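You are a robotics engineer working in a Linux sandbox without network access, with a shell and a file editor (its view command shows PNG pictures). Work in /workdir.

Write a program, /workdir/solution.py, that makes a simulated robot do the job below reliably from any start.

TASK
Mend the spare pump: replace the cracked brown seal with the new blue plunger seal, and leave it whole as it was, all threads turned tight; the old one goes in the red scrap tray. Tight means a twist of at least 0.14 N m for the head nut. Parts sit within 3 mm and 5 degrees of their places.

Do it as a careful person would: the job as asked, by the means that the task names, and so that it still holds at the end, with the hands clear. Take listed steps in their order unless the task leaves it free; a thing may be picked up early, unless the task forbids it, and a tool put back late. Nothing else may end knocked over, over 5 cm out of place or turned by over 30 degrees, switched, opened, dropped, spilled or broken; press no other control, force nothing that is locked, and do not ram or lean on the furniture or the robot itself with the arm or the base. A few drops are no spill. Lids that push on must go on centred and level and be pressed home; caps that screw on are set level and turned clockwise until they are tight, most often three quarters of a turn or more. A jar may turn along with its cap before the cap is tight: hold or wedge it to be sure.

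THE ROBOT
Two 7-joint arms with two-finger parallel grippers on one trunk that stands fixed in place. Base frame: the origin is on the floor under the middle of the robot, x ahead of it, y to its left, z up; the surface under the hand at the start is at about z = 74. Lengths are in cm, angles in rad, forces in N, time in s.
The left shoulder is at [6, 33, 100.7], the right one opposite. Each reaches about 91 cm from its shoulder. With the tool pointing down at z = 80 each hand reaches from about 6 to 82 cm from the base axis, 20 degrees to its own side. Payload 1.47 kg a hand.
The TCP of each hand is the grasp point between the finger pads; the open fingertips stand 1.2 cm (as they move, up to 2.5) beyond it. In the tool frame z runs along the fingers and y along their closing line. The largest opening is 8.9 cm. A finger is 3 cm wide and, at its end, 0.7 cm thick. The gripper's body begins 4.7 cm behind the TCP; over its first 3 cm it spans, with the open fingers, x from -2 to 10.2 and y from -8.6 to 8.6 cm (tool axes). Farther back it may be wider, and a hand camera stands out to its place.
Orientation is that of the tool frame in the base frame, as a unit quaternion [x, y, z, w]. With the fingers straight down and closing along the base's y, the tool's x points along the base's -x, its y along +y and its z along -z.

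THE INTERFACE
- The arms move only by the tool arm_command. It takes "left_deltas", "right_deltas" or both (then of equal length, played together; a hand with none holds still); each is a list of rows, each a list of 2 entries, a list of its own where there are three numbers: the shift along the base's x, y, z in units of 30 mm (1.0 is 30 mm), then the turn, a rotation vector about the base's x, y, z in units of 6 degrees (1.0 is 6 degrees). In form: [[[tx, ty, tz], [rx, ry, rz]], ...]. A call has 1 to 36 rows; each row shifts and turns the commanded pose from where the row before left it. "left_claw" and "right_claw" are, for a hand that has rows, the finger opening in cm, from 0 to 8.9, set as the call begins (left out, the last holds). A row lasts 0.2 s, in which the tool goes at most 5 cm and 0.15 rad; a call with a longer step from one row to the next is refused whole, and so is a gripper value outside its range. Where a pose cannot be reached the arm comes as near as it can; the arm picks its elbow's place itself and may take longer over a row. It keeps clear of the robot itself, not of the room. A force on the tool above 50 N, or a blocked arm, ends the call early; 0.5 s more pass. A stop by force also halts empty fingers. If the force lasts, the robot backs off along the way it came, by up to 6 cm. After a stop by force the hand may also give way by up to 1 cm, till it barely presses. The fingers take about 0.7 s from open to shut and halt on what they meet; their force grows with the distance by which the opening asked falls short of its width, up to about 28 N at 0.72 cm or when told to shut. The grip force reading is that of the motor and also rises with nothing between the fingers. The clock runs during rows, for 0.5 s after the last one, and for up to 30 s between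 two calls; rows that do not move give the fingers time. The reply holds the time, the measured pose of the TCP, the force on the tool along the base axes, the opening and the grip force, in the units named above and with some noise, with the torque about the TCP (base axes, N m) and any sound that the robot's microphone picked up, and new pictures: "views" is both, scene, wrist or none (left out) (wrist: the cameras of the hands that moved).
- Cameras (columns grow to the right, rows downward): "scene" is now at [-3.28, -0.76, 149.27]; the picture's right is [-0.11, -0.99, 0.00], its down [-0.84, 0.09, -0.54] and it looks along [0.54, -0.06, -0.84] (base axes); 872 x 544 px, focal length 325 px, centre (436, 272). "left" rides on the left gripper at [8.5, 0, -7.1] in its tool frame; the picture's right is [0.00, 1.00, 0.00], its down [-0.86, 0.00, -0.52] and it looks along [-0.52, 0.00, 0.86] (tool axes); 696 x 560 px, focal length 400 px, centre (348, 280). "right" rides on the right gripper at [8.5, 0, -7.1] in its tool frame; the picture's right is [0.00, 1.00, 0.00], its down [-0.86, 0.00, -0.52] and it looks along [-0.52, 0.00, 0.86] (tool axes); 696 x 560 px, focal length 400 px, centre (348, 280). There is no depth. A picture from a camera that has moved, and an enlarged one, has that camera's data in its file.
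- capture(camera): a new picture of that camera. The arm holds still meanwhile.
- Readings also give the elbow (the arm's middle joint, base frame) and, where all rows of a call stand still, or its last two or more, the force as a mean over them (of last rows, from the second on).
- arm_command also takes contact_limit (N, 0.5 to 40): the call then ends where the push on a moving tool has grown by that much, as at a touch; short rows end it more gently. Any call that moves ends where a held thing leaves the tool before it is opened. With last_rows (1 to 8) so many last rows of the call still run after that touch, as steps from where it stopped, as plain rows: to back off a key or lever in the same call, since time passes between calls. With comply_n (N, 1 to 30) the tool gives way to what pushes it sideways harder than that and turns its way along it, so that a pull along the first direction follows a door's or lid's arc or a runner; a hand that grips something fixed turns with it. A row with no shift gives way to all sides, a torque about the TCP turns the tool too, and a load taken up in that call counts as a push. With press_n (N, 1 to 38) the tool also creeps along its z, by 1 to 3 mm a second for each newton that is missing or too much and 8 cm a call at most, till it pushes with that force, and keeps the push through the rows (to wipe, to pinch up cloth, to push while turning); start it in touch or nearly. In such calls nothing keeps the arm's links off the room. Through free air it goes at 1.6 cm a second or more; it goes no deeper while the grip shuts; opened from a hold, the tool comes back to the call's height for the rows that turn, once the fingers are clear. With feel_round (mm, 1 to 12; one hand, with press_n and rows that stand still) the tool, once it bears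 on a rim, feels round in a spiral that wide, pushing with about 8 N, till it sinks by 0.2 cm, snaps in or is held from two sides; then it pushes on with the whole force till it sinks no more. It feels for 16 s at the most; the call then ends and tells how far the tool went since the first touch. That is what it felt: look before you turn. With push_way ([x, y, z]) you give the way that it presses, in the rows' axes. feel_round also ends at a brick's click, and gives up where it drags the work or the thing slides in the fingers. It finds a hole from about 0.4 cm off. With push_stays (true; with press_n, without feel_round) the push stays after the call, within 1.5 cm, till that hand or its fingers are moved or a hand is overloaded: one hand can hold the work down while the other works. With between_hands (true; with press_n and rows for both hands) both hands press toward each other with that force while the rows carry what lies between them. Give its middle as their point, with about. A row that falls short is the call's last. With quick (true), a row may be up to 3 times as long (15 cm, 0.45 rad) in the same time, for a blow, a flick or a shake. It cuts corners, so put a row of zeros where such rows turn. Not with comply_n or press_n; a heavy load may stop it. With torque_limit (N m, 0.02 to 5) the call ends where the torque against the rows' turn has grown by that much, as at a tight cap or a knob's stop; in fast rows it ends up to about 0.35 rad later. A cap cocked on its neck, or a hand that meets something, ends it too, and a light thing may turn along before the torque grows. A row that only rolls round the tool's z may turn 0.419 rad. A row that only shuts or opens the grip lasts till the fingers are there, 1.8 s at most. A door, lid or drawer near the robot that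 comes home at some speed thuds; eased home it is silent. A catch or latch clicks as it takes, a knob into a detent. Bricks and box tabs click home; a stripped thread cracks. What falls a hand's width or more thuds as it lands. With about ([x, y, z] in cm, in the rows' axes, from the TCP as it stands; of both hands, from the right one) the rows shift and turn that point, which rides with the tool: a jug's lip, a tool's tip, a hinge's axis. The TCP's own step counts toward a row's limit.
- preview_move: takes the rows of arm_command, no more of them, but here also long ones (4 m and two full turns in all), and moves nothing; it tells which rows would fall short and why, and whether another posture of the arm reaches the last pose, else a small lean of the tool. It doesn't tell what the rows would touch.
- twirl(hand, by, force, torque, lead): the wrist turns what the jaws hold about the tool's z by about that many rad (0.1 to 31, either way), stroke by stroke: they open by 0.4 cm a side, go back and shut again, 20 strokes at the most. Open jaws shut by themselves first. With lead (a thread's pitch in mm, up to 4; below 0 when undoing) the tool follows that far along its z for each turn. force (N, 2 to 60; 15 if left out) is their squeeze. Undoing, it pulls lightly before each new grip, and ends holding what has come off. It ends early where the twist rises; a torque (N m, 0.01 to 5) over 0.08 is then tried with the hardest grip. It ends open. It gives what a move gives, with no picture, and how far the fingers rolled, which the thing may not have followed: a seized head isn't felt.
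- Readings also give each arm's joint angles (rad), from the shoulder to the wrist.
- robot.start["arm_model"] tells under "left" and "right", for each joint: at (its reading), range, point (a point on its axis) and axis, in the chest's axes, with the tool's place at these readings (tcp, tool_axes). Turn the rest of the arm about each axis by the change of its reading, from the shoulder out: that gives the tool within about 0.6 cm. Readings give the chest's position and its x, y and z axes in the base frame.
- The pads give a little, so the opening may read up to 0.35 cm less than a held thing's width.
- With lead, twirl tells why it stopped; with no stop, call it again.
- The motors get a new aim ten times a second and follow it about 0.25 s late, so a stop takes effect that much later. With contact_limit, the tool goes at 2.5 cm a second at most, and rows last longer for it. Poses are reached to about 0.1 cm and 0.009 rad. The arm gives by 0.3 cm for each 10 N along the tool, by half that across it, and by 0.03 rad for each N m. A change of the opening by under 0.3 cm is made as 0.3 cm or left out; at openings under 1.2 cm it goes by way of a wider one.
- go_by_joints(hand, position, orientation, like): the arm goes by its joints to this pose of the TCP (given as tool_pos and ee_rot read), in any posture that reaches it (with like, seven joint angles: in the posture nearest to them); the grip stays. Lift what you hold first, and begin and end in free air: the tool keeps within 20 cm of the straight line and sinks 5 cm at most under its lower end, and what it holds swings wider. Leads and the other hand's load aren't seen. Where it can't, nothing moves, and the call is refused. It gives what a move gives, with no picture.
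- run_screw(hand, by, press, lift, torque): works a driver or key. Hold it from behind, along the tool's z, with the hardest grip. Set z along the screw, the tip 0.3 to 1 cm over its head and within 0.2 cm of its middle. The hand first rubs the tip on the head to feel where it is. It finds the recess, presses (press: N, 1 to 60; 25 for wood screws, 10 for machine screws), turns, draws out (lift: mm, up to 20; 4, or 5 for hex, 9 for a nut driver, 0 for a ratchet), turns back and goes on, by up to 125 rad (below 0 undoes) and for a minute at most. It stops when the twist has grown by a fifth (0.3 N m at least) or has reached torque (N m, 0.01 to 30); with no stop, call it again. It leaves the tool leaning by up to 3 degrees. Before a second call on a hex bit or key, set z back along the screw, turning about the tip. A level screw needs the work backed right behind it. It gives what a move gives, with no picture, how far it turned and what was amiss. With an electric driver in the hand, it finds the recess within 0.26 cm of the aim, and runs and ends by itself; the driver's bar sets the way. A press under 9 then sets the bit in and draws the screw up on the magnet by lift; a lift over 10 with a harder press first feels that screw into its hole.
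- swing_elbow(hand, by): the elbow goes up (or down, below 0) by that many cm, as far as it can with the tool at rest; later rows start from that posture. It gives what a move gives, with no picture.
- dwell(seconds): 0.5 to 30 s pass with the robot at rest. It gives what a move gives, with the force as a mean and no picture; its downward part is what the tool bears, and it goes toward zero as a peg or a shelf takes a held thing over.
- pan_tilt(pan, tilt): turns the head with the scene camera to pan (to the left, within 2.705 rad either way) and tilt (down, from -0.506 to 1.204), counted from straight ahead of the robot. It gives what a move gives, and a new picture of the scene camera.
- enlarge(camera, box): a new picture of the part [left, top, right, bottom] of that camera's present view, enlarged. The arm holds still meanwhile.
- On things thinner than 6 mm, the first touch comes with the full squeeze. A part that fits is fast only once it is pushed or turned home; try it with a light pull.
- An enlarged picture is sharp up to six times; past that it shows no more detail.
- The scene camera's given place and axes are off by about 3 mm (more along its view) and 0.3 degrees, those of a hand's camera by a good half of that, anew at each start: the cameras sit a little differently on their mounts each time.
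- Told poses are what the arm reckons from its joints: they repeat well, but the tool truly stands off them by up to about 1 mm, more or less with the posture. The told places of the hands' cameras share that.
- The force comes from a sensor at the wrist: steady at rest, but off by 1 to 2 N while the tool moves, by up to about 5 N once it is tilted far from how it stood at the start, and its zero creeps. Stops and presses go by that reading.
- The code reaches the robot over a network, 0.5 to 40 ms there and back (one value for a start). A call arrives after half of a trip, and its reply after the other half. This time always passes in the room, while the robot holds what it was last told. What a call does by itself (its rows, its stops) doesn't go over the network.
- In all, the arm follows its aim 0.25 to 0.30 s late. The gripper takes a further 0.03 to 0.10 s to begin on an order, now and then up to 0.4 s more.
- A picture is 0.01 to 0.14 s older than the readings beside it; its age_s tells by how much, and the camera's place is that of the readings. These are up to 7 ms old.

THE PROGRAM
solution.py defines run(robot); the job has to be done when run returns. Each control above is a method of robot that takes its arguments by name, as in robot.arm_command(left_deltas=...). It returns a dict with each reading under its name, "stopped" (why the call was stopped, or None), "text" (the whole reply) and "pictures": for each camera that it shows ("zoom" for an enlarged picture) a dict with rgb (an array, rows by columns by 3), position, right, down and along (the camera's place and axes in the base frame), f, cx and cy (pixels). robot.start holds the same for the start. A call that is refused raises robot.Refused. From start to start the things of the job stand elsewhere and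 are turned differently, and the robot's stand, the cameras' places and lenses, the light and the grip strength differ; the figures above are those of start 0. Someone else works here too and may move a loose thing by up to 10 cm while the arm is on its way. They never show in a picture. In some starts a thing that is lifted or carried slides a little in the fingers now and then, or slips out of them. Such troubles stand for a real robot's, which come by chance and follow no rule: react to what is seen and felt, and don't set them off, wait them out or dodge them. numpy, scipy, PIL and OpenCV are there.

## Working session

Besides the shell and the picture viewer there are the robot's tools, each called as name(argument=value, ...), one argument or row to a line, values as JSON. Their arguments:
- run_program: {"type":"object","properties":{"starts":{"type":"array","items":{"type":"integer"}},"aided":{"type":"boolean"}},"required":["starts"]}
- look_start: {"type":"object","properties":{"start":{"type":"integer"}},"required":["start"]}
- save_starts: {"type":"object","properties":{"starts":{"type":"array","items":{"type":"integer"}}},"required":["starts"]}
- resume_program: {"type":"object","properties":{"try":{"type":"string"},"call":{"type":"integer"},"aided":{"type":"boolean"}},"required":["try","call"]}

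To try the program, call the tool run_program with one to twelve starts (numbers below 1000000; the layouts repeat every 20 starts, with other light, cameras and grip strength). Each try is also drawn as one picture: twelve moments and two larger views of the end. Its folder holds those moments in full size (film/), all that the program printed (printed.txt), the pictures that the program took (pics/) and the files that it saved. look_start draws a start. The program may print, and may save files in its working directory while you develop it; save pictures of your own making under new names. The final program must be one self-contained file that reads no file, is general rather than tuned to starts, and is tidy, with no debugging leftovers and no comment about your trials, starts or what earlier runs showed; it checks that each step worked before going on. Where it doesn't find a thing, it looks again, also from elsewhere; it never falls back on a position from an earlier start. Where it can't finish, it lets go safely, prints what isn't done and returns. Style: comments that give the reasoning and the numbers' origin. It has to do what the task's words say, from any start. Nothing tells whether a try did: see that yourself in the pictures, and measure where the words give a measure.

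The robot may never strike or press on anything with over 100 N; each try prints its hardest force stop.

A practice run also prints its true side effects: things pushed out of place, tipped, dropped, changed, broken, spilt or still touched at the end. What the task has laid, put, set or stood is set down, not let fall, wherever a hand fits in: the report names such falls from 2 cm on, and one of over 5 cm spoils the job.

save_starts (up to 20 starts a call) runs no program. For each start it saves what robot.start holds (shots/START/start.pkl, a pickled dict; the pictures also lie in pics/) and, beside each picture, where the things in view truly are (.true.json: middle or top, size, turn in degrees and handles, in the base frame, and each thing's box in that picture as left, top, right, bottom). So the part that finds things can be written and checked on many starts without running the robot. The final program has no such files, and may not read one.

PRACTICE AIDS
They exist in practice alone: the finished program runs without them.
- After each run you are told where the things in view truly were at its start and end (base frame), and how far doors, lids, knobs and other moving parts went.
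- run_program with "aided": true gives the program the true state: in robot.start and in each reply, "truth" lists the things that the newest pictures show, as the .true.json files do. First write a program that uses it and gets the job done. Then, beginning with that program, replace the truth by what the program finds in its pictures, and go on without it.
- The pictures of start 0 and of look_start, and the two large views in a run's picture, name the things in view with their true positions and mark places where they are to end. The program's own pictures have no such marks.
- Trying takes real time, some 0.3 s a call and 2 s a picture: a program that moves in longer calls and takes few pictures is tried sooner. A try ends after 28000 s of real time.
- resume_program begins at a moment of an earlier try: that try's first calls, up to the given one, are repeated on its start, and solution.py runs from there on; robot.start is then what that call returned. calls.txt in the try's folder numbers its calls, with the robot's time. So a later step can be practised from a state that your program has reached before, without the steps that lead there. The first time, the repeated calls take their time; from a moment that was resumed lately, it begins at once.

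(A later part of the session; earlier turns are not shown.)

```bash
cd /workdir && cat src/p4_hand.py src/p5_bench.py
```

```text
# --------------------------------------------------------------------------------- the hands

STILL = [[0, 0, 0], [0, 0, 0]]
WIDE = 8.9


def fingertips(opening):
    """How far the fingertips stand beyond the TCP; felt out against the table."""
    return np.interp(opening, (0, 1.3, 2.2, 3.2, 4.2, 6, WIDE), (2.43, 2.52, 2.52, 2.47, 2.39, 2.11, 1.21))


def finger_boxes(opening):
    """Each finger's tip and the link behind it, as opposite corners in the tool's frame."""
    tip, inner = fingertips(opening), opening / 2
    return [((-width, side * inner, tip - near), (width, side * (inner + thick), tip - far))
            for side in (1, -1) for width, thick, near, far in ((1.75, 0.75, 0, 2), (2, 2.8, 2, 4.2))]


def hand_points(opening):
    """Points all over the hand: fingers, knuckles, camera and wrist."""
    span = min(opening / 2 + 4.8, 8.6)
    boxes = finger_boxes(opening) + [((-2.1, -span, -8), (2.1, span, fingertips(opening) - 4.2)),
                                     ((2, -2.3, -12), (10.2, 2.3, -4.7))]
    return np.concatenate([box_points(*box) for box in boxes] + [ring(5.5, z) for z in range(-26, -7, 2)])


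class Hand:
    """One arm with its gripper and camera.

    Rows add to the commanded pose, which no reading shows, and each landing scatters about it by
    0.3 mm. So `aim` and `angles` keep that pose by adding up the rows, and only lean on the readings.
    """

    def __init__(self, robot, side):
        self.robot, self.side, self.sign = robot, side, 1 if side == 'left' else -1
        self.shoulder = np.array([6, 33 * self.sign, 100.7])
        self.home = np.array([25.0, 45 * self.sign, 110]), np.array([180.0 - 120 * self.sign, 0, 0])
        self.readings = dict(robot.start)
        self.aim, self.angles = self.tool.at, angles_of(self.tool.R, self._wrist_yaw())
        self.load = self.hold = None  # the held thing, and its pose in the tool's frame
        self.sight = self.mount = None

    def _read(self, name):
        return np.array(self.readings[f'{self.side}_{name}'], float)

    @property
    def tool(self):
        return Pose(self._read('tool_pos'), Rotation.from_quat(self._read('ee_rot')).as_matrix())

    @property
    def force(self):
        return self._read('contact_force')

    @property
    def opening(self):
        return float(self._read('opening'))

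    def twist_about(self, tip):
        """The torque about the vertical through a point of the tool (N m)."""
        return (self._read('wrist_torque') - np.cross(self.tool.R @ tip / 100, self.force))[2]

    def facing(self, at):
        """The yaw that has the last joint in mid-range at a place; it turns 180 either way from there."""
        return 180 + math.degrees(math.atan2(*(at - self.shoulder)[1::-1]))

    def _wrist_yaw(self):
        return self.facing(self.tool.at) + self.sign * math.degrees(self._read('joint angles')[6])

    def slack(self, at, angles=ORIGIN):
        """How much farther the arm could stretch. The three lengths are those of the arm's model."""
        wrist = at - 24.7 * attitude(angles)[:, 2] - self.shoulder
        return 64.8 - math.hypot(norm(wrist[:2]) - 7.6, wrist[2])

    def reaches(self, *places):
        return all(self.slack(at) > 0.7 for at in places)

    def _call(self, control, **arguments):
        reply = getattr(self.robot, control)(**arguments)
        self.readings.update(reply)
        return reply['stopped'] or ''

    def _reckon(self):
        """Take over a reading that is off by more than a landing's scatter, else a sixth of it."""
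        miss, askew = self.tool.at - self.aim, angles_of(self.tool.R, self.angles[0]) - self.angles
        self.aim = self.aim + np.where(abs(miss) > 0.12, miss, miss / 6)
        self.angles = self.angles + np.where(abs(askew) > 0.8, askew, askew / 6)
        return norm(miss), norm(askew)

    def unwind(self):
        """Go home in the arm's plainest posture: elbow up, every joint far from its ends."""
        at, angles = self.home
        inward = (180 - self.facing(at)) * self.sign
        like = np.radians([inward, 0, 0, 115, 0, 75, self.sign * (angles[0] - self.facing(at))])
        self._call('go_by_joints', hand=self.side, position=at.tolist(), like=like.tolist(),
                   orientation=Rotation.from_matrix(attitude(angles)).as_quat().tolist())
        self.aim, self.angles = at, angles
        self._reckon()

    def raise_elbow(self):
        self._call('swing_elbow', hand=self.side, by=40)

    def _falls_short(self, rows):
        return 'fall short' in self.robot.preview_move(**{self.side + '_deltas': rows})['text']

    def follow(self, points, angles, pace=3.0, touch=None, tip=ORIGIN):
        """Lead the tool's point `tip` along a path, `pace` cm a row. True if it met `touch` N on the way."""
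        track = np.vstack([np.append(self.aim + attitude(self.angles) @ tip, self.angles), np.hstack([points, angles])])
        shift, swing = (norm(np.diff(part, axis=0), axis=1) for part in (track[:, :3], track[:, 3:]))
        # A row may turn 8.6 degrees at most.
        effort = np.cumsum([0, *np.maximum((shift + np.radians(swing) * norm(tip)) / pace, swing / 7.5) + 1e-6])
        marks = np.linspace(0, effort[-1], math.ceil(effort[-1]) + 1)
        track = np.column_stack([np.interp(marks, effort, column) for column in track.T])
        poses = [Pose(row[:3] - attitude(row[3:]) @ tip, attitude(row[3:])) for row in track]
        rows = [[((b.at - a.at) / 3).tolist(), (Rotation.from_matrix(b.R @ a.R.T).as_rotvec(degrees=True) / 6).tolist()]
                for a, b in zip(poses, poses[1:])]
        for first in range(0, len(rows), 34):
            part = rows[first:first + 34]
            # An arm that falls short leaves its line without a stop, so ask first.
            if (shift.sum() > 1.5 or swing.sum() > 4) and self._falls_short(part):
                self.raise_elbow()
                if self._falls_short(part):
                    raise Trouble(f'the {self.side} hand cannot get there')
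            options = {'contact_limit': touch} if touch else {}
            stopped = self._call('arm_command', **{self.side + '_deltas': part + [STILL] * (0 if touch else 2)}, **options)
            last = first + len(part)
            if stopped:
                last = min(range(first, last + 1), key=lambda k: norm(poses[k].at - self.tool.at) + norm(poses[k].R - self.tool.R))
            self.aim, self.angles = poses[last].at, track[last, 3:]
            miss, askew = self._reckon()
            if self.load and 'left the tool' in stopped:
                raise Dropped(f'{self.load.name} slipped out of the fingers')
            if stopped and touch:
                return True
            if stopped or miss > 0.8 or askew > 4:
                raise Trouble(f'the {self.side} hand was held up: {stopped or "it fell short"}')
        return False

    def go(self, at, angles=None, **options):
        return self.follow([at], [self.angles if angles is None else angles], **options)

    def shift(self, step, **options):
        return self.go(self.aim + step, **options)

    def claw(self, opening):
        self._call('arm_command', **{self.side + '_deltas': [STILL], self.side + '_claw': float(opening)})

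    def rest(self):
        self._call('dwell', seconds=0.5)

    def twirl(self, **options):
        """Spin a nut with the fingers; returns why it stopped."""
        stopped = self._call('twirl', hand=self.side, force=20, **options)
        self.angles = np.array([angles_of(self.tool.R, self._wrist_yaw())[0], *self.angles[1:]])
        self._reckon()
        return stopped

    def calibrate(self):
        """Find how the camera sits on its mount, from where it sees the wide-open fingers.

        Its told place is off by 2 mm or so, more than the parts' fits allow. Needs bare table below.
        """
        picture = self.robot.capture(camera=self.side)['pictures'][self.side]
        view, tool = View(picture), self.tool
        eye, axes = view.camera.at, view.camera.R
        guesses = [Pose(tool.at + depth * axes[:, 2], tool.R) for depth in np.arange(-0.6, 0.61, 0.15)]
        seen = fit(view, FINGER_SHAPE, scan(view, FINGER_SHAPE, guesses, 0.6, axes), (0.5, 0.5, 0.5, 0.17, 0.17, 0.17), axes, eye)
        if seen.match < 0.4:
            return False
        self.mount = view.camera.relative(tool.carrying(seen.relative(view.camera)))
        self.sight = View(picture, self.mount, cast_of(picture))  # kept as a view in the tool's frame
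        self.sight.camera = tool.relative(self.sight.camera)
        return True

    def look(self, points=None):
        """A view from the hand's camera, with the fingers blanked out; enlarged on `points`, if given."""
        if points is None:
            picture = self.robot.capture(camera=self.side)['pictures'][self.side]
        else:
            box = box_around(self.sight, self.tool.local(points))
            picture = self.robot.enlarge(camera=self.side, box=box)['pictures']['zoom']
        view = View(picture, self.mount, self.sight.white)
        view.tool = view.camera.carrying(self.sight.camera.relative(Pose(ORIGIN)))
        if self.load is None:
            for box in finger_boxes(self.opening):
                view.hide(view.tool.place(box_points(*box, spacing=9)))
        return view


def box_around(view, points):
    """A part of the picture, of its own shape, that holds the points; a third of its width at least."""
    size, pixels = np.array(view.rgb.shape[1::-1]), view.project(points)
    half = size / 2 * np.clip(((np.ptp(pixels, axis=0) + 60) / size).max(), 1 / 3, 1)
    middle = np.clip((pixels.min(0) + pixels.max(0)) / 2, half, size - half)
    return np.concatenate([middle - half, middle + half]).round().astype(int).tolist()


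# ------------------------------------------------------------- finding, taking and setting down

HOVER = 6.5  # over a grip; the fingertips then clear every loose thing, wherever it has been moved


class Bench:
    """The things on the table, and the handling that is the same for all of them."""

    def __init__(self, robot):
        self.robot, self.hands = robot, [Hand(robot, 'left'), Hand(robot, 'right')]
        self.stack, self.nuts = new_stack(), [new_nut(), new_nut()]
        self.pump, self.tray, self.leaflet = new_pump(self.stack), new_tray(), new_leaflet()
        self.wrench, self.stand = new_wrench(), new_stand()
        self.old_seal = new_seal('the brown seal', is_brown)
        self.new_seal = new_seal('the blue seal', is_blue)
        # The new seal is soft: 2 mm under its width holds it with some 2 N and leaves it nearly round.
        self.new_seal.squeeze, self.new_seal.held_shape = 1.92, seal_shape((1.03, 0.92, 1))
        self.things = [self.pump, self.stack, *self.nuts, self.old_seal, self.new_seal,
                       self.tray, self.wrench, self.stand, self.leaflet]
        self.white = None

    def room(self, without=None):
        left_out = [without] + [hand.load for hand in self.hands]
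        return Room([thing for thing in self.things if thing not in left_out])

    def hand_for(self, *places):
        """The left hand if it reaches them all, as the pump's open end is on its side; else the right."""
        for hand in self.hands:
            if hand.reaches(*places):
                return hand
        raise Trouble('neither hand reaches')

    # ----- getting about

    def headroom(self, hand, at, angles, body):
        """The point, raised till hand and load pass over all that is within 2 cm of them."""
        points = body @ attitude(angles).T + at
        # A load goes low, where a slip does least harm; but a small one over the tray's rim.
        least = TABLE + (1.5 if hand.load is self.stack else 3.2)
        return at + UP * max(0, (np.maximum(self.room().floor(points, 2) + 1.5, least) - points[:, 2]).max())

    def travel(self, hand, at, angles, opening=None, stay_clear=False):
        """Go to a pose over whatever is in the way, with the other hand at home."""
        for other in self.hands:
            if other is not hand:
                self.retire(other)
        if opening is not None and abs(hand.opening - opening) > 0.3:
            hand.claw(opening)
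        body = hand_points(hand.opening)
        if hand.load:
            body = np.vstack([body, hand.hold.place(hand.load.corners)])
        path, turns = np.linspace(hand.aim, at, 41), np.linspace(hand.angles, angles, 41)
        if hand.load:
            path[1:-1, 2] = min(hand.aim[2], at[2])
        heights = np.array([self.headroom(hand, *station, body)[2] for station in zip(path, turns)])
        # One hump at most, with slopes gentle enough that the lagging arm doesn't cut their corners.
        heights = np.minimum(np.maximum.accumulate(heights), np.maximum.accumulate(heights[::-1])[::-1])
        way = np.linspace(0, norm((at - hand.aim)[:2]) + 0.15 * norm(angles - hand.angles), 41)
        path[:, 2] = (heights - 1.5 * abs(way - way[:, None])).max(1)
        if path[0, 2] > hand.aim[2] + 0.3:
            hand.go(path[0])
        hand.follow(path, turns)
        if path[-1, 2] > at[2] + 0.01 and not stay_clear:
            hand.go(at, pace=2)

    def retire(self, hand):
        if norm(hand.aim - hand.home[0]) > 1:
            self.travel(hand, *hand.home)

    # ----- finding

    def scene(self, pan=0.0):
        picture = self.robot.pan_tilt(pan=pan, tilt=0.95)['pictures']['scene']
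        if self.white is None:
            self.white = cast_of(picture)
        return View(picture, white=self.white)

    def survey(self):
        """Find everything before anything is taken apart, and check the hands' cameras."""
        for hand in self.hands:
            hand.unwind()
        ahead, pump = np.array([50, 0, TABLE]), self.pump
        for pan in (0.0, 0.35, -0.35):
            view = self.scene(pan)
            pump.pose = pump.pose or search(view, pump, self.room(), ahead, 50)
            if pump.pose is None:
                continue
            self.stack.pose = pump.pose.carrying(Pose(UP * DECK))
            behind = [pump.pose.carrying(Pose([x, 22, 0], turn(yaw))) for x in (-9, 9) for yaw in range(-30, 31, 3)]
            self.leaflet.pose = self.leaflet.pose or scan(view, self.leaflet.shape, behind, 14)
            for thing in (self.wrench, self.tray, self.new_seal):
                thing.pose = thing.pose or search(view, thing, self.room(), ahead, 50)
            if self.wrench.pose and self.tray.pose:
                break
        else:
            raise Trouble('the pump, the wrench and the tray are not all in sight')
        self.stand.pose = self.wrench.pose
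        for hand, beyond in zip(self.hands[::-1], (40, -20)):
            self.calibrate(hand, beyond)
        if self.new_seal.pose is None:
            self.hunt(self.new_seal)

    def calibrate(self, hand, beyond):
        """Over the bare table beyond the pump's end, looking outward; if need be, turned a little."""
        for aside in (0, 35, -35):
            angles = np.array([180 - (90 + aside) * hand.sign, 0, 0])
            self.travel(hand, self.pump.pose.place([beyond, -8, 14]), angles, WIDE, stay_clear=True)
            if hand.calibrate():
                return
        raise Trouble(f'the {hand.side} camera does not show its fingers')

    def see(self, view, thing, within=25):
        """Whether a view shows the thing, where it was or elsewhere; notes its pose if so."""
        near = thing.middle if thing.pose else self.pump.pose.at
        pose = None
        if thing.pose:
            foot = np.append(near[:2], self.room(thing).floor(near)[0] if thing.small else TABLE)
            pose = settle(view, thing, thing.postures(foot), 1.3)
        pose = pose or search(view, thing, self.room(thing), near, within)
        if pose is None:
            return False
        if thing is self.stack and abs(wrap(pose.yaw - thing.pose.yaw)) > 90:
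            pose.R = turn(180) @ pose.R  # its ends look alike, but are to go back as they were
        thing.pose = pose
        return True

    def peer(self, spot):
        """A hand's view of a spot on the table from 20 cm up, or from as near there as it gets."""
        at = np.append(spot[:2], TABLE + 20)
        hand = max(self.hands, key=lambda h: (h.load is not None, min(h.slack(at), 1), -norm(h.aim - at)))
        while hand.slack(at + UP * 4) < 1:
            at[:2] += (hand.shoulder - at)[:2] / norm((hand.shoulder - at)[:2])
        self.travel(hand, at, np.array([hand.facing(at), 0, 0]), None if hand.load else WIDE, stay_clear=True)
        return hand.look()

    def views_about(self, centre):
        """Ever farther views in search of something that was last at `centre`."""
        yield self.peer(centre)
        for hand in self.hands:
            if hand.load is None:
                self.retire(hand)
        whole = self.scene()
        box = box_around(whole, centre + 15 * ring(1, 0, sides=8))
        yield View(self.robot.enlarge(camera='scene', box=box)['pictures']['zoom'], white=self.white)
        yield whole
        # The pump hides the strip behind it from the head.
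        behind = self.pump.pose.place([[x, 6, 0] for x in (0, 18, -18, 36)])
        for spot in [*sorted(behind, key=lambda spot: norm(spot - centre)), *(centre + ring(13, 0, sides=4))]:
            yield self.peer(spot)

    def hunt(self, thing):
        centre = thing.middle if thing.pose else self.pump.pose.at
        if not any(self.see(view, thing, 60) for view in self.views_about(np.append(centre[:2], TABLE))):
            raise Trouble(f'{thing.name} is nowhere to be seen')

    # ----- taking

    def best_grip(self, thing, hands):
        """The hand, TCP and angles that take a resting thing with the most room about them."""
        pose, room, width = thing.pose, self.room(thing), thing.size[1]
        level = pose.place(thing.corners)[:, 2].min()
        lying = pose.tilt > 45
        if lying:
            first, step = math.degrees(math.atan2(pose.R[1, 2], pose.R[0, 2])), 180
        else:
            first, step = (pose.yaw + 30, 60) if thing.period == 60 else (pose.yaw, thing.period or 15)
        body, options = hand_points(width + 2), []
        for hand, yaw, lean in itertools.product(hands, first + np.arange(-360, 540, step), (0, 12, 24, -12, -24)):
            if abs(yaw - hand.facing(pose.at)) > 145 or (lean and not thing.small):
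                continue
            # A lying part, or one under a leaning hand, is taken by the corner of the fingers that
            # is, or will be, the lowest. The stack is taken higher, to keep them off the crankcase.
            angles = np.array([yaw, lean, 0])
            edge = 0.7 * np.sign(lean) if lean else -0.7 * lying
            at = thing.middle - attitude(angles) @ [edge, 0, fingertips(width) - 0.4]
            tips = at + np.array([[x, 0, fingertips(width)] for x in (-1.5, 1.5)]) @ attitude(angles).T
            at[2] += level + (0.23 if thing.small else 0.7) - tips[:, 2].min()
            gap = room.gap(body @ attitude(angles).T + at, level)
            if gap > 0.25 and hand.slack(at + UP * HOVER, angles) > 0.7:
                cost = abs(yaw - hand.angles[0]) / 600 + abs(yaw - hand.facing(at)) / 900 + (0.8 + abs(lean) / 100) * (lean != 0)
                options.append((min(gap, 1.5) - cost - hands.index(hand), hand, at, angles))
        if not options:
            raise Trouble(f'there is no room to take {thing.name}')
        return max(options, key=lambda option: option[0])[1:]

    def grasp(self, hand, thing, at, angles):
        """Come straight down from above the thing, and shut on it."""
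        hand.go(np.append(at[:2], hand.aim[2]), angles)
        if hand.go(at, pace=0.5, touch=5) and hand.aim[2] > at[2] + 0.3:
            raise Trouble(f'the fingers met something on the way to {thing.name}')
        self.shut_on(hand, thing)

    def shut_on(self, hand, thing, width=None):
        hand.claw(thing.squeeze)
        if not -0.45 < hand.opening - (width or thing.size[1]) < 0.35:
            raise Trouble(f'the fingers did not shut on {thing.name}')
        hand.load, hand.hold = thing, hand.tool.relative(thing.pose)
        hand.hold.at[1] -= hand.hold.place(thing.centre)[1]  # the jaws have centred it

    def lift(self, hand, height, limit=20):
        """Raise the load straight up. A light grip reads the same with nothing in it, so that is looked at."""
        thing = hand.load
        if hand.shift(UP * height, pace=0.5, touch=limit):
            raise Trouble(f'{thing.name} has caught on something')
        if thing.squeeze and not thing.has_colour(hand.look(), hand.tool.carrying(hand.hold)):
            raise Dropped(f'{thing.name} is not in the fingers')

    def pick(self, thing, hands):
        """Take a loose thing from wherever it now lies; returns the hand that has it."""
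        for _ in range(6):
            hand, at, angles = self.best_grip(thing, hands)
            self.travel(hand, at + UP * HOVER, angles, thing.size[1] + 2, stay_clear=True)
            if not self.see(hand.look(), thing):
                self.hunt(thing)
                continue
            taker, at, angles = self.best_grip(thing, hands)
            if taker is hand and norm((at - hand.aim)[:2]) < 1.3 and norm(angles - hand.angles) < 35:
                self.grasp(hand, thing, at, angles)
                self.lift(hand, 1.5)
                return hand
        raise Trouble(f'{thing.name} could not be taken')

    def take(self, thing, *places):
        """Take a thing upright, from straight above, in a hand that reaches the places.

        Where the first grip cannot be such a one, the thing is set down in the open and taken again.
        """
        able = [hand for hand in self.hands if hand.reaches(*places)]
        for _ in range(4):
            hand = self.pick(thing, able + [hand for hand in self.hands if hand not in able])
            if hand in able and hand.hold.tilt < 5:
                return hand
            self.park(hand, hand if hand in able else self.hand_for(*places))
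        raise Trouble(f'{thing.name} could not be taken squarely')

    # ----- setting down

    def resting_place(self, hand, spot, angles):
        """The TCP at which the load touches down on a spot."""
        held = Pose(ORIGIN, attitude(angles)).carrying(hand.hold)
        return spot - np.append(held.place(hand.load.centre)[:2], held.place(hand.load.corners)[:, 2].min())

    def set_down(self, hand, spot, angles):
        thing, at = hand.load, self.resting_place(hand, spot, angles)
        self.travel(hand, at + UP * 1.8, angles)
        hand.go(at - UP * 0.6, pace=0.15, touch=3 if thing.small else 6)
        self.release(hand, Pose(spot, turn(hand.tool.carrying(hand.hold).yaw)))
        hand.shift(UP * HOVER)

    def release(self, hand, pose):
        thing, hand.load = hand.load, None
        thing.pose = pose
        hand.claw(hand.opening + 1.6)

    def park(self, hand, taker=None):
        """Set the load down on the nearest open spot; upright, if it was lying, and in the taker's reach."""
        thing, room, pump = hand.load, self.room(), self.pump.pose
        # The hand can lean 65 degrees before its body meets the table; the part rocks upright from there.
        lean = -65 if thing.small and hand.hold.tilt > 85 else hand.angles[1]
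        body = np.vstack([hand_points(thing.size[1] + 2), hand.hold.place(thing.corners)])
        # The table's front edge is 28 cm from the pump. Its open end is the emptiest part.
        spots = pump.place([[x, y, 0] for x in range(-36, 40, 3) for y in range(-21, 1, 3)])
        for spot in sorted(spots, key=lambda spot: norm((spot - hand.aim)[:2]) + 0.5 * pump.local(spot)[0]):
            if room.gap(spot[None], TABLE) < 5.5 or not (taker or hand).reaches(spot + UP * 10):
                continue
            facing = hand.facing(spot)
            handy = facing if lean < -30 else np.clip(hand.angles[0], facing - 90, facing + 90)
            for yaw in handy + np.array([0, 20, -20, 40, -40]):
                angles = np.array([yaw, lean, 0])
                at = self.resting_place(hand, spot, angles)
                if hand.slack(at + UP * HOVER, angles) > 1 and room.gap(body @ attitude(angles).T + at, TABLE) > 2.5:
                    return self.set_down(hand, spot, angles)
        raise Trouble(f'there is no room to set {thing.name} down')
```

```bash
cd /workdir && cat src/p6_job.py; cat dev/wrap.py dev/mk.sh dev/lg.sh dev/ed.py dev/off2.py
```

```text
# ----------------------------------------------------------------------------------- the job

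FINGER_TIGHT = 0.1  # N m; the fingers slip on a nut from 0.13 N m on, short of what is asked
TIGHT = 0.33        # N m; the 0.14 that is asked, with room for the reading's scatter of 0.05


class Job(Bench):
    """The repair, step by step. Each step begins by looking, so that it can be tried again."""

    def on_pump(self, x, height=0.0, yaw=0.0):
        return self.pump.pose.carrying(Pose([x, 0, DECK + height], turn(yaw)))

    def slanted(self, hand):
        """Angles for work on the pump: the camera 30 degrees off its axis, so that no stud is in the way."""
        return np.array([180 + wrap(self.pump.pose.yaw + 90 - 120 * hand.sign), 0, 0])

    @property
    def fitter(self):
        return self.hand_for(*[self.on_pump(x, 12).at for x in STUDS])

    # ----- looking at the pump

    def stack_on_pump(self, seated=False):
        """The stack's pose if it is on the studs, else None."""
        hand, seat = self.fitter, self.on_pump(0)
        self.travel(hand, seat.at + UP * 12, self.slanted(hand) + [30 * hand.sign, 0, 0], WIDE)
        view = hand.look()
        guesses = [self.on_pump(0, height, yaw) for height in np.arange(0, 0.1 if seated else 2.1, 0.3) for yaw in (-2, -1, 0, 1, 2)]
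        rough = scan(view, self.stack.shape, guesses, 1.5 if seated else 0.1)
        pose = fit(view, self.stack.shape, rough, LEVEL_PLAY if seated else (0.04, 0.04, 0.3, 1, 1, 0.3))
        return pose if pose.match > 0.35 and self.stack.has_colour(view, pose) else None

    def nut_on(self, k):
        """The pose of the nut on a stud, else None."""
        hand, seat = self.fitter, self.on_pump(STUDS[k], HEAD_TOP)
        self.travel(hand, seat.at + UP * 6, self.slanted(hand), 3)
        view, shape = hand.look(seat.place(ring(1.5, 1))), self.nuts[k].shape
        guesses = [Pose(seat.at + UP * rise, turn(yaw)) for rise in np.arange(0, 1.4, 0.1) for yaw in range(0, 60, 10)]
        rough = scan(view, shape, guesses, 0.06)
        pose = fit(view, shape, rough, (0.03, 0.03, 0.3, 0.01, 0.01, 8))
        return pose if pose.match > 0.45 else None

    def plunger_view(self, hand, x):
        seat = self.on_pump(x)
        self.travel(hand, seat.at + UP * 8.5, self.slanted(hand), 4.2)
        return hand.look(seat.place(ring(2, 1)))

    def seal_on(self, view, seal, x):
        """The pose of that seal if it sits on the plunger at x, else None."""
        pose = settle(view, seal, [self.on_pump(x)], 0.3)
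        return pose if pose and norm(pose.at - self.on_pump(x).at) < 0.35 else None

    def measure_pump(self):
        pose = self.stack_on_pump(seated=True)
        if pose is None:
            raise Trouble('the pump head is not to be seen from above')
        self.pump.pose = Pose(np.append(pose.at[:2], TABLE), turn(pose.yaw))
        self.stack.pose = self.on_pump(0)

    # ----- fitting a held thing

    def find_in_fingers(self, hand):
        """Measure the load's pose in the hand. A small part that has slid can't be told exactly."""
        thing = hand.load
        view = hand.look(hand.tool.carrying(hand.hold).place(thing.corners))
        tool, expected = view.tool, view.tool.carrying(hand.hold)
        if thing.small:
            upright = attitude(ORIGIN) @ turn(thing.period / 2)
            rough = scan(view, thing.held_shape, [Pose(expected.at, tool.R @ upright)], 1.0, tool.R)
            pose = fit(view, thing.held_shape, rough, (0.2, 0.2, 0.005, 0.5, 2, 2), tool.R, rough.place(thing.centre))
            if pose.match < 0.35 or norm(pose.at - expected.at) > 0.2 or not thing.has_colour(view, pose):
                raise Trouble(f'{thing.name} has slid in the fingers')
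            hand.hold = Pose(tool.local(pose.at) * [1, 0, 1], upright)
            return
        # Between flat pads a thing can only slide along them and turn about the closing line.
        guesses = [tool.carrying(Pose(ORIGIN, turn(0, pitch))).carrying(hand.hold) for pitch in np.arange(-12, 12.1, 1.5)]
        rough = scan(view, thing.shape, guesses, 1.2, tool.R[:, [0, 2, 1]])
        pose = fit(view, thing.shape, rough, (0.1, 0.1, 0.1, 0.7, 1, 0.7), tool.R, tool.at)
        if pose.match < 0.3:
            raise Trouble(f'{thing.name} is not to be made out in the fingers')
        hand.hold = tool.relative(pose)

    def line_up(self, hand, goal, height, near_yaw):
        """Bring the load to `height` over its goal, by what the camera shows of it in the fingers."""
        def tool():
            pose = Pose(goal.at + UP * height, goal.R).carrying(hand.hold.relative(Pose(ORIGIN)))
            return pose.at, angles_of(pose.R, near_yaw)

        self.travel(hand, *tool())
        self.find_in_fingers(hand)
        hand.go(*tool(), pace=1)

    def line_up_small(self, hand, seat, height):
        """The same for a nut or seal, whose turn is free."""
        angles = self.slanted(hand)
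        self.travel(hand, seat.at + UP * height - attitude(angles) @ hand.hold.at, angles)
        self.find_in_fingers(hand)
        hand.go(seat.at + UP * height, tip=hand.hold.at)

    def height_over(self, hand, goal):
        return hand.tool.place(hand.hold.at)[2] - goal.at[2]

    def ease_down(self, hand, goal, enough):
        """Lower the load into a close fit, till it is within `enough` of its goal. False if it won't go.

        Where it catches, the hand leans on it a little and gives way to the push from the side.
        """
        hand.rest()
        free = hand.force
        for _ in range(8):
            hand.shift(-UP * (self.height_over(hand, goal) + 0.2), pace=0.3, touch=4)
            if self.height_over(hand, goal) < enough:
                return True
            hand.shift(-UP * 0.2)
            push = hand.force - free
            # The arm gives 0.015 cm for each N from the side.
            hand.shift(np.append(np.clip(0.03 * push[:2], -0.1, 0.1), 0.2))
        return False

    # ----- taking it apart

    def remove_nut(self, k):
        hand, nut = self.fitter, self.nuts[k]
        pose = self.nut_on(k)
        if pose is None:
            if nut.pose is None:
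                raise Trouble('a head nut is not to be seen on its stud')
            return self.park(self.take(nut, self.on_pump(STUDS[k], 12).at))
        self.close_over(hand, nut, pose)
        for _ in range(6):
            stopped = hand.twirl(by=-31, lead=-PITCH)
            if 'come off' in stopped:
                break
            if 'nothing' in stopped:
                raise Trouble('the fingers lost the nut')
        else:
            raise Trouble('the nut does not come off')
        hand.load, hand.hold = nut, Pose([0, 0, fingertips(1.3) + 0.25], attitude(ORIGIN) @ turn(30))
        hand.shift(UP * 2.2, pace=0.5)
        hand.raise_elbow()
        self.park(hand)

    def close_over(self, hand, nut, pose):
        """Bring the open fingers down beside the flats of a nut on its stud."""
        nut.pose = pose
        angles = hand.angles + [wrap(pose.yaw + 30 - hand.angles[0], 60), 0, 0]
        hand.go(np.append(pose.at[:2], hand.aim[2]), angles)
        at = pose.at + UP * (fingertips(1.3) + 0.23)
        if hand.go(at, pace=0.5, touch=5) and hand.aim[2] > at[2] + 0.3:
            raise Trouble('the fingers met something on the way to a nut')

    def remove_stack(self):
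        hand, stack = self.fitter, self.stack
        pose = self.stack_on_pump()
        if pose is None:
            return self.hunt(stack)
        stack.pose = pose
        hand.claw(6.5)
        angles = np.array([hand.angles[0] + wrap(pose.yaw - hand.angles[0], 180), 0, 0])
        self.grasp(hand, stack, pose.at + UP * (fingertips(4.2) + 0.7), angles)
        # It weighs 10 N; much more than that means that it has caught on the studs.
        self.lift(hand, STUD_TOP + 1.8, 25)
        self.park(hand)

    def find_old_seal(self):
        for x in PLUNGERS[::-1]:
            self.old_seal.pose = self.seal_on(self.plunger_view(self.fitter, x), self.old_seal, x)
            if self.old_seal.pose:
                self.plunger = x
                return
        raise Trouble('neither plunger shows a brown seal')

    def pull_off(self, hand, seal, pose):
        """From the place where `plunger_view` leaves the hand."""
        seal.pose = pose
        self.grasp(hand, seal, pose.at + UP * (fingertips(2.15) + 0.23), hand.angles)
        self.lift(hand, PLUNGER_TOP + 1)

    def scrap_old_seal(self):
        seal, tray, over = self.old_seal, self.tray, self.on_pump(self.plunger, 11).at
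        hand = next((hand for hand in self.hands if hand.reaches(over, tray.middle + UP * 11)), self.fitter)
        pose = norm((seal.middle - over)[:2]) < 3 and self.seal_on(self.plunger_view(hand, self.plunger), seal, self.plunger)
        if pose:
            self.pull_off(hand, seal, pose)
        else:
            hand = self.take(seal, tray.middle + UP * 11)
        for _ in range(5):
            above = tray.middle + UP * 11
            if not hand.reaches(above):
                self.park(hand, self.hand_for(above))
                hand = self.take(seal, above)
            angles = np.array([np.clip(hand.angles[0], hand.facing(above) - 90, hand.facing(above) + 90), 0, 0])
            self.travel(hand, above - UP * 3, angles, stay_clear=True)
            if not self.see(hand.look(), tray):
                self.hunt(tray)
            elif norm((tray.middle - hand.aim)[:2]) < 3:
                break
        self.set_down(hand, tray.pose.at + UP * TRAY_FLOOR, hand.angles)
        view = hand.look()
        if not (self.see(view, tray) and self.see(view, seal) and (abs(tray.pose.local(seal.middle)[:2]) < (5.5, 4.5)).all()):
            raise Trouble('the brown seal is not in the tray')

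    # ----- putting it together

    def fit_new_seal(self):
        hand, seal, seat = self.fitter, self.new_seal, self.on_pump(self.plunger)
        view = norm((seal.middle - seat.at)[:2]) < 3 and self.plunger_view(hand, self.plunger)
        if not (view and any(seal.has_colour(view, Pose(seat.at + UP * rise)) for rise in (0, 1.3))):
            hand = self.take(seal, seat.at + UP * 11)
            self.slip_over_plunger(hand, seat)
        # Press it home with a fingertip on each side of the plunger, and feel how high it stands.
        hand.go(seat.at + UP * (PLUNGER_TOP + 1.4 + fingertips(1.5)), pace=1)
        hand.claw(1.5)
        hand.go(seat.at + UP * (0.7 + fingertips(1.5)), pace=0.15, touch=8)
        proud = hand.tool.at[2] - fingertips(1.5) - seat.at[2] - seal.size[2]
        hand.shift(UP * 3, pace=1)
        pose = self.seal_on(self.plunger_view(hand, self.plunger), seal, self.plunger)
        if proud > 0.25:
            # It is cocked on the plunger's end, and wedges there: it has to come off, in a firm grip.
            light, seal.squeeze = seal.squeeze, 1.72
            try:
                self.pull_off(hand, seal, Pose(seat.at + UP * max(0, proud - 0.3)))
            finally:
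                seal.squeeze = light
        if proud > 0.25 or pose is None:
            raise Trouble('the blue seal is not home on its plunger')
        seal.pose = pose

    def slip_over_plunger(self, hand, seat):
        """The bore leaves 0.5 mm all round, so the plunger is measured in the same view as the seal."""
        self.line_up_small(hand, seat, PLUNGER_TOP + 1.6)
        view = hand.look(seat.place(ring(1.5, 1)))
        plunger = fit(view, PLUNGER_SHAPE, scan(view, PLUNGER_SHAPE, [seat], 0.3), LEVEL_PLAY)
        if plunger.match < 0.35:
            raise Trouble('the bare plunger is not to be seen')
        hand.go(plunger.at + UP * (PLUNGER_TOP + 0.4), tip=hand.hold.at, pace=0.4)
        # The rubber drags on the way with up to 5 N.
        hand.shift(-UP * (self.height_over(hand, seat) - 0.05), pace=0.15, touch=11)
        if self.height_over(hand, seat) > 0.8:
            raise Trouble('the blue seal does not go over the plunger')
        self.release(hand, seat)

    def replace_stack(self):
        stack, seat = self.stack, self.on_pump(0)
        if norm((stack.middle - seat.at)[:2]) < 3:
            pose = self.stack_on_pump()
            if pose and pose.at[2] - seat.at[2] < 0.15:
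                return
            self.remove_stack()
        hand = self.take(stack, *[self.on_pump(x, 12).at for x in STUDS])
        self.line_up(hand, seat, STUD_TOP + 1.6, hand.facing(seat.at))
        if not self.ease_down(hand, seat, 0.3):
            raise Trouble('the head does not go down over the studs')
        self.release(hand, seat)
        hand.shift(UP * HOVER)
        pose = self.stack_on_pump()
        if pose is None or norm(pose.at - seat.at) > 0.2:
            raise Trouble('the head is not down on its seat')

    def replace_nut(self, k):
        hand, nut, seat = self.fitter, self.nuts[k], self.on_pump(STUDS[k], HEAD_TOP)
        pose = norm((nut.middle - seat.at)[:2]) < 1.5 and self.nut_on(k)
        if pose:
            self.close_over(hand, nut, pose)
        else:
            hand = self.take(nut, *[self.on_pump(x, 12).at for x in STUDS])
            self.line_up_small(hand, seat, STUD_TOP - HEAD_TOP + 1.6)
            self.start_on_stud(hand, seat)
            hand.load, nut.pose = None, seat
        for _ in range(5):
            if hand.twirl(by=31, lead=PITCH, torque=FINGER_TIGHT):
                break
        hand.claw(3)
        hand.shift(UP * 3.5, pace=1)
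        hand.raise_elbow()
        pose = self.nut_on(k)
        if pose is None or pose.at[2] - seat.at[2] > 0.2:
            raise Trouble('a head nut has not run down')
        nut.pose = pose

    def start_on_stud(self, hand, seat):
        """Set the nut over the stud's end. Off centre it stops on the stud's top, half a cm higher."""
        centre = hand.aim
        for offset in [ORIGIN, *ring(0.1, 0, sides=6)]:
            hand.go(np.append((centre + offset)[:2], hand.aim[2]))
            hand.shift(-UP * (self.height_over(hand, seat) - THREAD + 0.3), pace=0.12, touch=3)
            if self.height_over(hand, seat) < THREAD + 0.25:
                return
            hand.shift(UP * 0.6, pace=0.5)
        raise Trouble('the nut does not go over its stud')

    # ----- the wrench

    def find_wrench(self, hand):
        """Measure the stand and the wrench in it, which leans by a degree or so; False if it is empty."""
        stand, wrench = self.stand, self.wrench
        above = stand.pose.at + UP * 19
        self.travel(hand, above, np.array([180 + wrap(stand.pose.yaw + 90, 180), 0, 0]), WIDE)
        view = hand.look()
        pose = settle(view, stand, [Pose(stand.pose.at, turn(stand.pose.yaw + yaw)) for yaw in (-3, 0, 3)], 2)
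        if pose is None:
            raise Trouble('the wrench stand is not to be seen')
        stand.pose = pose
        foot = pose.at + UP * STAND_FLOOR
        rough = scan(view, wrench.shape[:1], [Pose(foot, turn(pose.yaw + yaw)) for yaw in range(-30, 31, 3)], 0.5)
        wrench.pose = fit(view, wrench.shape[:1], rough, (0.2, 0.2, 0.1, 0.01, 0.01, 3))
        return wrench.pose.match > 0.4 and wrench.has_colour(view, wrench.pose)

    def take_wrench(self):
        """By the handle, with the hand leaning 40 degrees: upright it would not reach the far nut."""
        wrench = self.wrench
        hand = self.hand_for(self.stand.pose.at + UP * 19) if False else self.hands[1]
        if not self.find_wrench(hand):
            raise Trouble('the wrench is not in its stand')
        angles = np.array([90 + wrap(wrench.pose.yaw - 90, 180), 40, 0])
        handle, along = wrench.pose.place(UP * HANDLE), attitude(angles)[:, 2]
        self.travel(hand, handle - 6 * along, angles, 4)
        if hand.go(handle - along, pace=0.5, touch=5):
            raise Trouble('the fingers met something on the way to the wrench')
        self.shut_on(hand, wrench, 1.6)
        self.lift(hand, STAND_TOP + 1)
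        return hand

    def wrench_goal(self, hand, foot, yaw, period):
        """The wrench's pose on a point, in that one of its like turns that leaves the hand room to tighten."""
        ahead = hand.tool.carrying(hand.hold).yaw - hand.angles[0]
        # Leaning so, the wrist turns freely between yaws of 20 and 100.
        return Pose(foot, turn(ahead + 70 + wrap(yaw - ahead - 70, period)))

    def tighten(self, k):
        hand = next((hand for hand in self.hands if hand.load is self.wrench), None) or self.take_wrench()
        goal = self.wrench_goal(hand, self.on_pump(STUDS[k], HEAD_TOP).at, self.nuts[k].pose.yaw, 60)
        self.line_up(hand, goal, 3.3, 70)
        tip = hand.hold.at
        hand.rest()
        free, angles = hand.twist_about(tip), hand.angles
        tries = [(ORIGIN, yaw) for yaw in (0, -6, 6)] + [(offset, 0) for offset in ring(0.12, 0, sides=6)]
        for offset, yaw in tries:
            hand.go(goal.at + offset + UP * 2.1, angles + [yaw, 0, 0], tip=tip, pace=1)
            hand.go(goal.at + offset, tip=tip, pace=0.15, touch=4)
            if self.height_over(hand, goal) < 0.7:
                break
        else:
            raise Trouble('the socket does not go over the nut')
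        socket = hand.aim + attitude(hand.angles) @ tip
        twist = 0
        while twist < TIGHT and hand.angles[0] > 22:
            hand.go(socket, hand.angles - [4, 0, 0], tip=tip)
            twist = hand.twist_about(tip) - free
        hand.go(socket, hand.angles + [4, 0, 0], tip=tip)
        self.nuts[k].pose = Pose(goal.at, turn(hand.tool.carrying(hand.hold).yaw))
        hand.shift(UP * 3.3, pace=0.4, touch=15)
        if twist < TIGHT:
            raise Trouble('the nut is not tight yet')

    def return_wrench(self):
        hand = self.hands[1]
        if hand.load:
            goal = self.wrench_goal(hand, self.stand.pose.at + UP * STAND_FLOOR, self.wrench.pose.yaw, 180)
            self.line_up(hand, goal, STAND_TOP + 1.3, 90)
            if not self.ease_down(hand, goal, 0.5):
                raise Trouble('the wrench does not go into its stand')
            self.release(hand, goal)
            hand.shift(-5 * attitude(hand.angles)[:, 2], pace=1)
        if not self.find_wrench(hand):
            raise Trouble('the wrench is not back in its stand')

    # ----- all of it

    def regroup(self, trouble):
        """After a mishap: note where a dropped thing fell, and get the hand free of the work."""
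        for hand in self.hands:
            thing = hand.load
            if isinstance(trouble, Dropped) and thing:
                fallen = hand.tool.carrying(hand.hold)
                hand.load = None
                thing.pose = Pose(np.append(fallen.at[:2], self.room(thing).floor(fallen.at)[0]), turn(fallen.yaw))
            elif thing and thing is not self.wrench:
                self.park(hand)
            elif thing is None and norm(hand.aim - hand.home[0]) > 1:
                hand.claw(max(hand.opening, 3))
                hand.shift(UP * 3, pace=1)

    def insist(self, step, *arguments):
        for attempts_left in (3, 2, 1, 0):
            try:
                return step(*arguments)
            except Trouble as trouble:
                self.regroup(trouble)
                if not attempts_left:
                    raise

    def steps(self):
        return [('finding the things', self.survey), ('measuring the pump', self.measure_pump),
                ('undoing the first nut', self.remove_nut, 0), ('undoing the second nut', self.remove_nut, 1),
                ('lifting the head off', self.remove_stack), ('finding the brown seal', self.find_old_seal),
                ('scrapping the brown seal', self.scrap_old_seal), ('fitting the blue seal', self.fit_new_seal),
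                ('putting the head back', self.replace_stack),
                ('running the first nut down', self.replace_nut, 1), ('running the second nut down', self.replace_nut, 0),
                ('tightening the first nut', self.tighten, 1), ('tightening the second nut', self.tighten, 0),
                ('putting the wrench back', self.return_wrench)]


def run(robot):
    job = Job(robot)
    steps = job.steps()
    try:
        while steps:
            job.insist(*steps[0][1:])
            steps.pop(0)
        print('The pump is mended.')
    except (Trouble, robot.Refused) as trouble:
        print(f'Stopped, as {trouble}. Not done: ' + ', '.join(step[0] for step in steps) + '.')
    for hand in job.hands:
        job.retire(hand)


# ======================= DEV WRAPPER (not in the final program)
import builtins, pickle, traceback, functools, time as _time
np.set_printoptions(precision=2, suppress=True, linewidth=200)
_D = dict(depth=0, n=0, t=0, truth=None, job=None, view=None)
def log(*a):
    with open('log.txt', 'a') as f: builtins.print('%5.0f' % _D['t'], ' ' * _D['depth'], *a, file=f)
def _fmt(x):
    if isinstance(x, Pose): return 'P%s y%.1f t%.1f m%.2f' % (x.at, x.yaw, x.tilt, x.match)
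    if isinstance(x, Thing): return x.name.split()[-2 if 'seal' in x.name[-5:] else -1]
    if isinstance(x, Hand): return x.side[0].upper()
    if isinstance(x, View): return 'v%d' % getattr(x, 'n', -1)
    if isinstance(x, (tuple, list)): return '(' + ' '.join(map(_fmt, x)) + ')'
    if isinstance(x, float): return '%.2f' % x
    return str(x)
def _trace(cls, names, enter=False):
    for name in names.split():
        def mk(f, name=name):
            @functools.wraps(f)
            def g(self, *a, **k):
                if enter: log('>', name, *map(_fmt, a))
                _D['depth'] += enter
                try: r = f(self, *a, **k)
                except Exception as e:
                    _D['depth'] -= enter
                    if not getattr(e, 'told', 0): log('!!', name, repr(e)); e.told = 1
                    raise
                _D['depth'] -= enter
                if not enter:
                    x = ''
                    if name == 'see': x = _fmt(a[1].pose) + _err(a[1])
                    if name in ('find_in_fingers', 'shut_on'): x = 'hold ' + _fmt(a[0].hold) + ' open %.2f' % a[0].opening + _err(a[0].load, a[0].tool.carrying(a[0].hold))
                    if name == 'find_wrench': x = _fmt(self.stand.pose) + ' ' + _fmt(self.wrench.pose)
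                    log(name, *map(_fmt, a), '->', _fmt(r), x)
                return r
            return g
        if hasattr(cls, name): setattr(cls, name, mk(getattr(cls, name)))
def _err(thing, pose=None):
    pose = pose or thing.pose
    if not _D['truth'] or pose is None: return ''
    key = {'nut': 'nut', 'case': 'seal case'}.get(_fmt(thing), _fmt(thing)); m = pose.place(thing.centre)
    c = [t for t in _D['truth'] if key in t['name'] and 'centre' in t]
    if not c: return ' (no truth)'
    t = min(c, key=lambda t: norm(t['centre'] - m))
    return ' ERR %s yaw %.0f tilt %s' % (m - t['centre'] - [0, 0, key == 'seal case'], wrap(pose.yaw - t['yaw'], thing.period or 1e-9), t['tilt'])
_trace(Bench, 'survey hunt pick take park set_down', True)
_trace(Bench, 'see shut_on')
_trace(Job, 'measure_pump remove_nut remove_stack find_old_seal scrap_old_seal fit_new_seal replace_stack replace_nut take_wrench tighten return_wrench regroup ease_down start_on_stud slip_over_plunger', True)
_trace(Job, 'stack_on_pump nut_on seal_on find_in_fingers find_wrench')
_trace(Hand, 'twirl calibrate raise_elbow')
_follow = Hand.follow
def _f(self, points, angles, **k):
    try: r = _follow(self, points, angles, **k)
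    finally:
        if k.get('touch') or VERBOSE or k.get('tip') is not None:
            tip = k.get('tip', ORIGIN)
            log('.', _fmt(self), 'to', np.array(points[-1]), 'is', self.tool.place(tip), self.angles.round(1), 'F', self.force, 'tw %.2f' % self.twist_about(tip), 'TOUCH' if locals().get('r') else '')
    return r
Hand.follow = _f
_vinit = View.__init__
def _v(self, picture, mount=Pose(ORIGIN), white=1.0):
    _vinit(self, picture, mount, white); self.n = _D['n']; _D['n'] += 1
    h = _D['job'] and [(x.side, x.tool.at, x.tool.R, x.opening, x.hold and (x.hold.at, x.hold.R)) for x in _D['job'].hands]
    p = dict(picture, rgb=cv2.imencode('.png', np.asarray(picture['rgb']))[1], mount=(mount.at, mount.R), white=white, truth=_D['truth'], hands=h)
    pickle.dump(p, open('v%03d.pkl' % self.n, 'wb'))
View.__init__ = _v
class _Robot:
    def __init__(s, r): s.r = r; s.start = r.start; s.Refused = r.Refused
    def __getattr__(s, name):
        def f(**k):
            _D['calls'] = _D.get('calls', 0) + 1; r = getattr(s.r, name)(**k); _D['t'] = r.get('time_s', _D['t']); _D['truth'] = r.get('truth')
            if r.get('stopped') and 'as much as was asked' not in r['stopped'] and name != 'twirl': log('STOP', name, r['stopped'][:200])
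            if name == 'preview_move' and 'fall short' in r['text']: log('PREVIEW', r['text'][:200])
            if 'sound' in r.get('text', '').lower() or 'heard' in r.get('text', '').lower(): log('SOUND', [l for l in r['text'].split('\n') if 'sound' in l.lower() or 'heard' in l.lower()])
            return r
        return f
_jinit = Job.__init__
def _j(self, robot):
    _jinit(self, robot); _D['job'] = self
    if RESUME:
        S = pickle.load(open('/workdir/runs/%s/ck%02d.pkl' % RESUME[:2], 'rb')); _D['calls'] = S['calls']
        P = lambda x: x and Pose(*x)
        for t, p in zip(self.things, S['poses']): t.pose = P(p)
        self.__dict__.update(S['misc'])
        for h, (aim, ang, load, hold, mount, cam, white, n) in zip(self.hands, S['hands']):
            h.aim, h.angles, h.load, h.hold, h.mount = aim, ang, load is not None and self.things[load] or None, P(hold), P(mount)
            h.sight = View(dict(rgb=np.zeros((560, 696, 3), np.uint8), right=[1, 0, 0], down=[0, 1, 0], along=[0, 0, 1], position=[0, 0, 0], f=n[0], cx=n[1][0] + .5, cy=n[1][1] + .5), white=white); h.sight.camera = P(cam)
RESUME = None
_steps, _insist = Job.steps, Job.insist
Job.steps = lambda self: _steps(self)[RESUME[1] if RESUME else 0:RESUME[2] if RESUME and len(RESUME) > 2 else None]
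def _i(self, step, *a):
    k = [s[1:] for s in _steps(self)].index((step, *a)); P = lambda p: p and (p.at, p.R)
    if k:
        pickle.dump(dict(calls=_D['calls'], poses=[P(t.pose) for t in self.things], misc={k: v for k, v in self.__dict__.items() if k in ('white', 'plunger', 'studs', 'seats')},
            hands=[(h.aim, h.angles, self.things.index(h.load) if h.load else None, P(h.hold), P(h.mount), P(h.sight.camera), h.sight.white, (h.sight.f, h.sight.centre)) for h in self.hands]), open('ck%02d.pkl' % k, 'wb'))
        log('== step', k, 'call', _D['calls'])
    return _insist(self, step, *a)
Job.insist = _i
Job.__init__ = _j
_run = run
VERBOSE = 0
def run(robot):
    try: _run(_Robot(robot))
    except Exception: log(traceback.format_exc()); print('CRASH', traceback.format_exc()[-300:])
    log('END cpu %.0f' % _time.process_time())
#!/bin/bash
# mk.sh [final|extra.py]
cd /workdir; cat src/p*.py > solution.py
if [ "$1" != final ]; then cat dev/wrap.py >> solution.py; [ -n "$1" ] && cat "$1" >> solution.py; fi
python3 -m py_compile solution.py && (python3 -m pyflakes solution.py 2>/dev/null; wc -l solution.py)
#!/bin/bash
# lg.sh run [pattern to drop]
d=$(ls -d /workdir/runs/$1* | tail -1); grep -v -E "raise_elbow|> park|> set_down|> take |> pick|${2:-XXXX}" $d/log.txt | sed 's/  */ /g; s/-> None//' | cut -c1-${W:-170}

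F={k:'/workdir/src/'+v for k,v in dict(g='p1_geometry.py',v='p2_vision.py',t='p3_things.py',h='p4_hand.py',b='p5_bench.py',j='p6_job.py').items()}; F['w']='/workdir/dev/wrap.py'
def sub(f,a,b):
    f=F[f]; s=open(f).read(); assert s.count(a)>=1,(f,a); open(f,'w').write(s.replace(a,b))
def between(f,a,b,new):
    f=F[f]; s=open(f).read(); i=s.index(a); j=s.index(b,i+1) if b else len(s); open(f,'w').write(s[:i]+new+s[j:])
import sys,pickle,glob,os,time,json
for _f in sorted(glob.glob('/workdir/src/p*.py')): exec(compile(open(_f).read(),_f,'exec'))
np.set_printoptions(precision=2,suppress=True,linewidth=170)
def load(run,tag):
    f=sorted(glob.glob('/workdir/runs/%s/shot_*[0-9]_%s.pkl'%(run,tag))); return pickle.load(open(f[0],'rb')) if f else None
def tru(T,name,near=None):
    c=[dict(t,centre=t.get('centre') or t['top']) for t in T if name in t['name']]
    if near is not None: c.sort(key=lambda t:np.linalg.norm(np.array(t['centre'])-near))
    return c[0] if c else None
def overlay(view,items,box=None,w=700,pad=15,text=''):
    px=[view.outline(s,p)[1] for s,p in items if p is not None]
    if box is None and sum(map(len,px)):
        a=np.concatenate(px); c=(a.min(0)+a.max(0))/2; h=(a.max(0)-a.min(0)).max()/2+pad; box=[c[0]-h,c[1]-h,c[0]+h,c[1]+h]
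    if box is None or box==0: box=[0,0,view.rgb.shape[1],view.rgb.shape[0]]
    k=w/(box[2]-box[0]); M=np.array([[k,0,-k*box[0]],[0,k,-k*box[1]]])
    im=cv2.warpAffine(view.rgb.astype(np.uint8)[:,:,::-1],M,(w,int(k*(box[3]-box[1])+.5)),flags=cv2.INTER_CUBIC)
    for a in px:
        for q in a: cv2.circle(im,tuple(((q-box[:2])*k*8).round().astype(int).tolist()),6,(255,0,255),-1,cv2.LINE_AA,3)
    cv2.putText(im,text,(3,14),0,0.45,(0,255,255),1)
    return im
def sheet(ims,cols):
    h=max(i.shape[0] for i in ims); w=max(i.shape[1] for i in ims); o=np.zeros((-(-len(ims)//cols)*h,cols*w,3),np.uint8)
    for k,i in enumerate(ims): o[k//cols*h:k//cols*h+i.shape[0],k%cols*w:k%cols*w+i.shape[1]]=i
    cv2.imwrite('/tmp/a.png',o)
def start(s):
    st=pickle.load(open(f'/workdir/shots/{s}/start.pkl','rb')); T=[]
    for f in sorted(glob.glob(f'/workdir/shots/{s}/pics/*.true.json')):
        j=json.load(open(f)); T+=j if isinstance(j,list) else j['things']
    return st,T
def V(run,n):
    p=pickle.load(open(glob.glob('/workdir/runs/%s/v%03d.pkl'%(run,n))[0],'rb')); p['rgb']=cv2.imdecode(p['rgb'],1)
    v=View(p,Pose(*p['mount']),p['white']); v.p=p; return v
```

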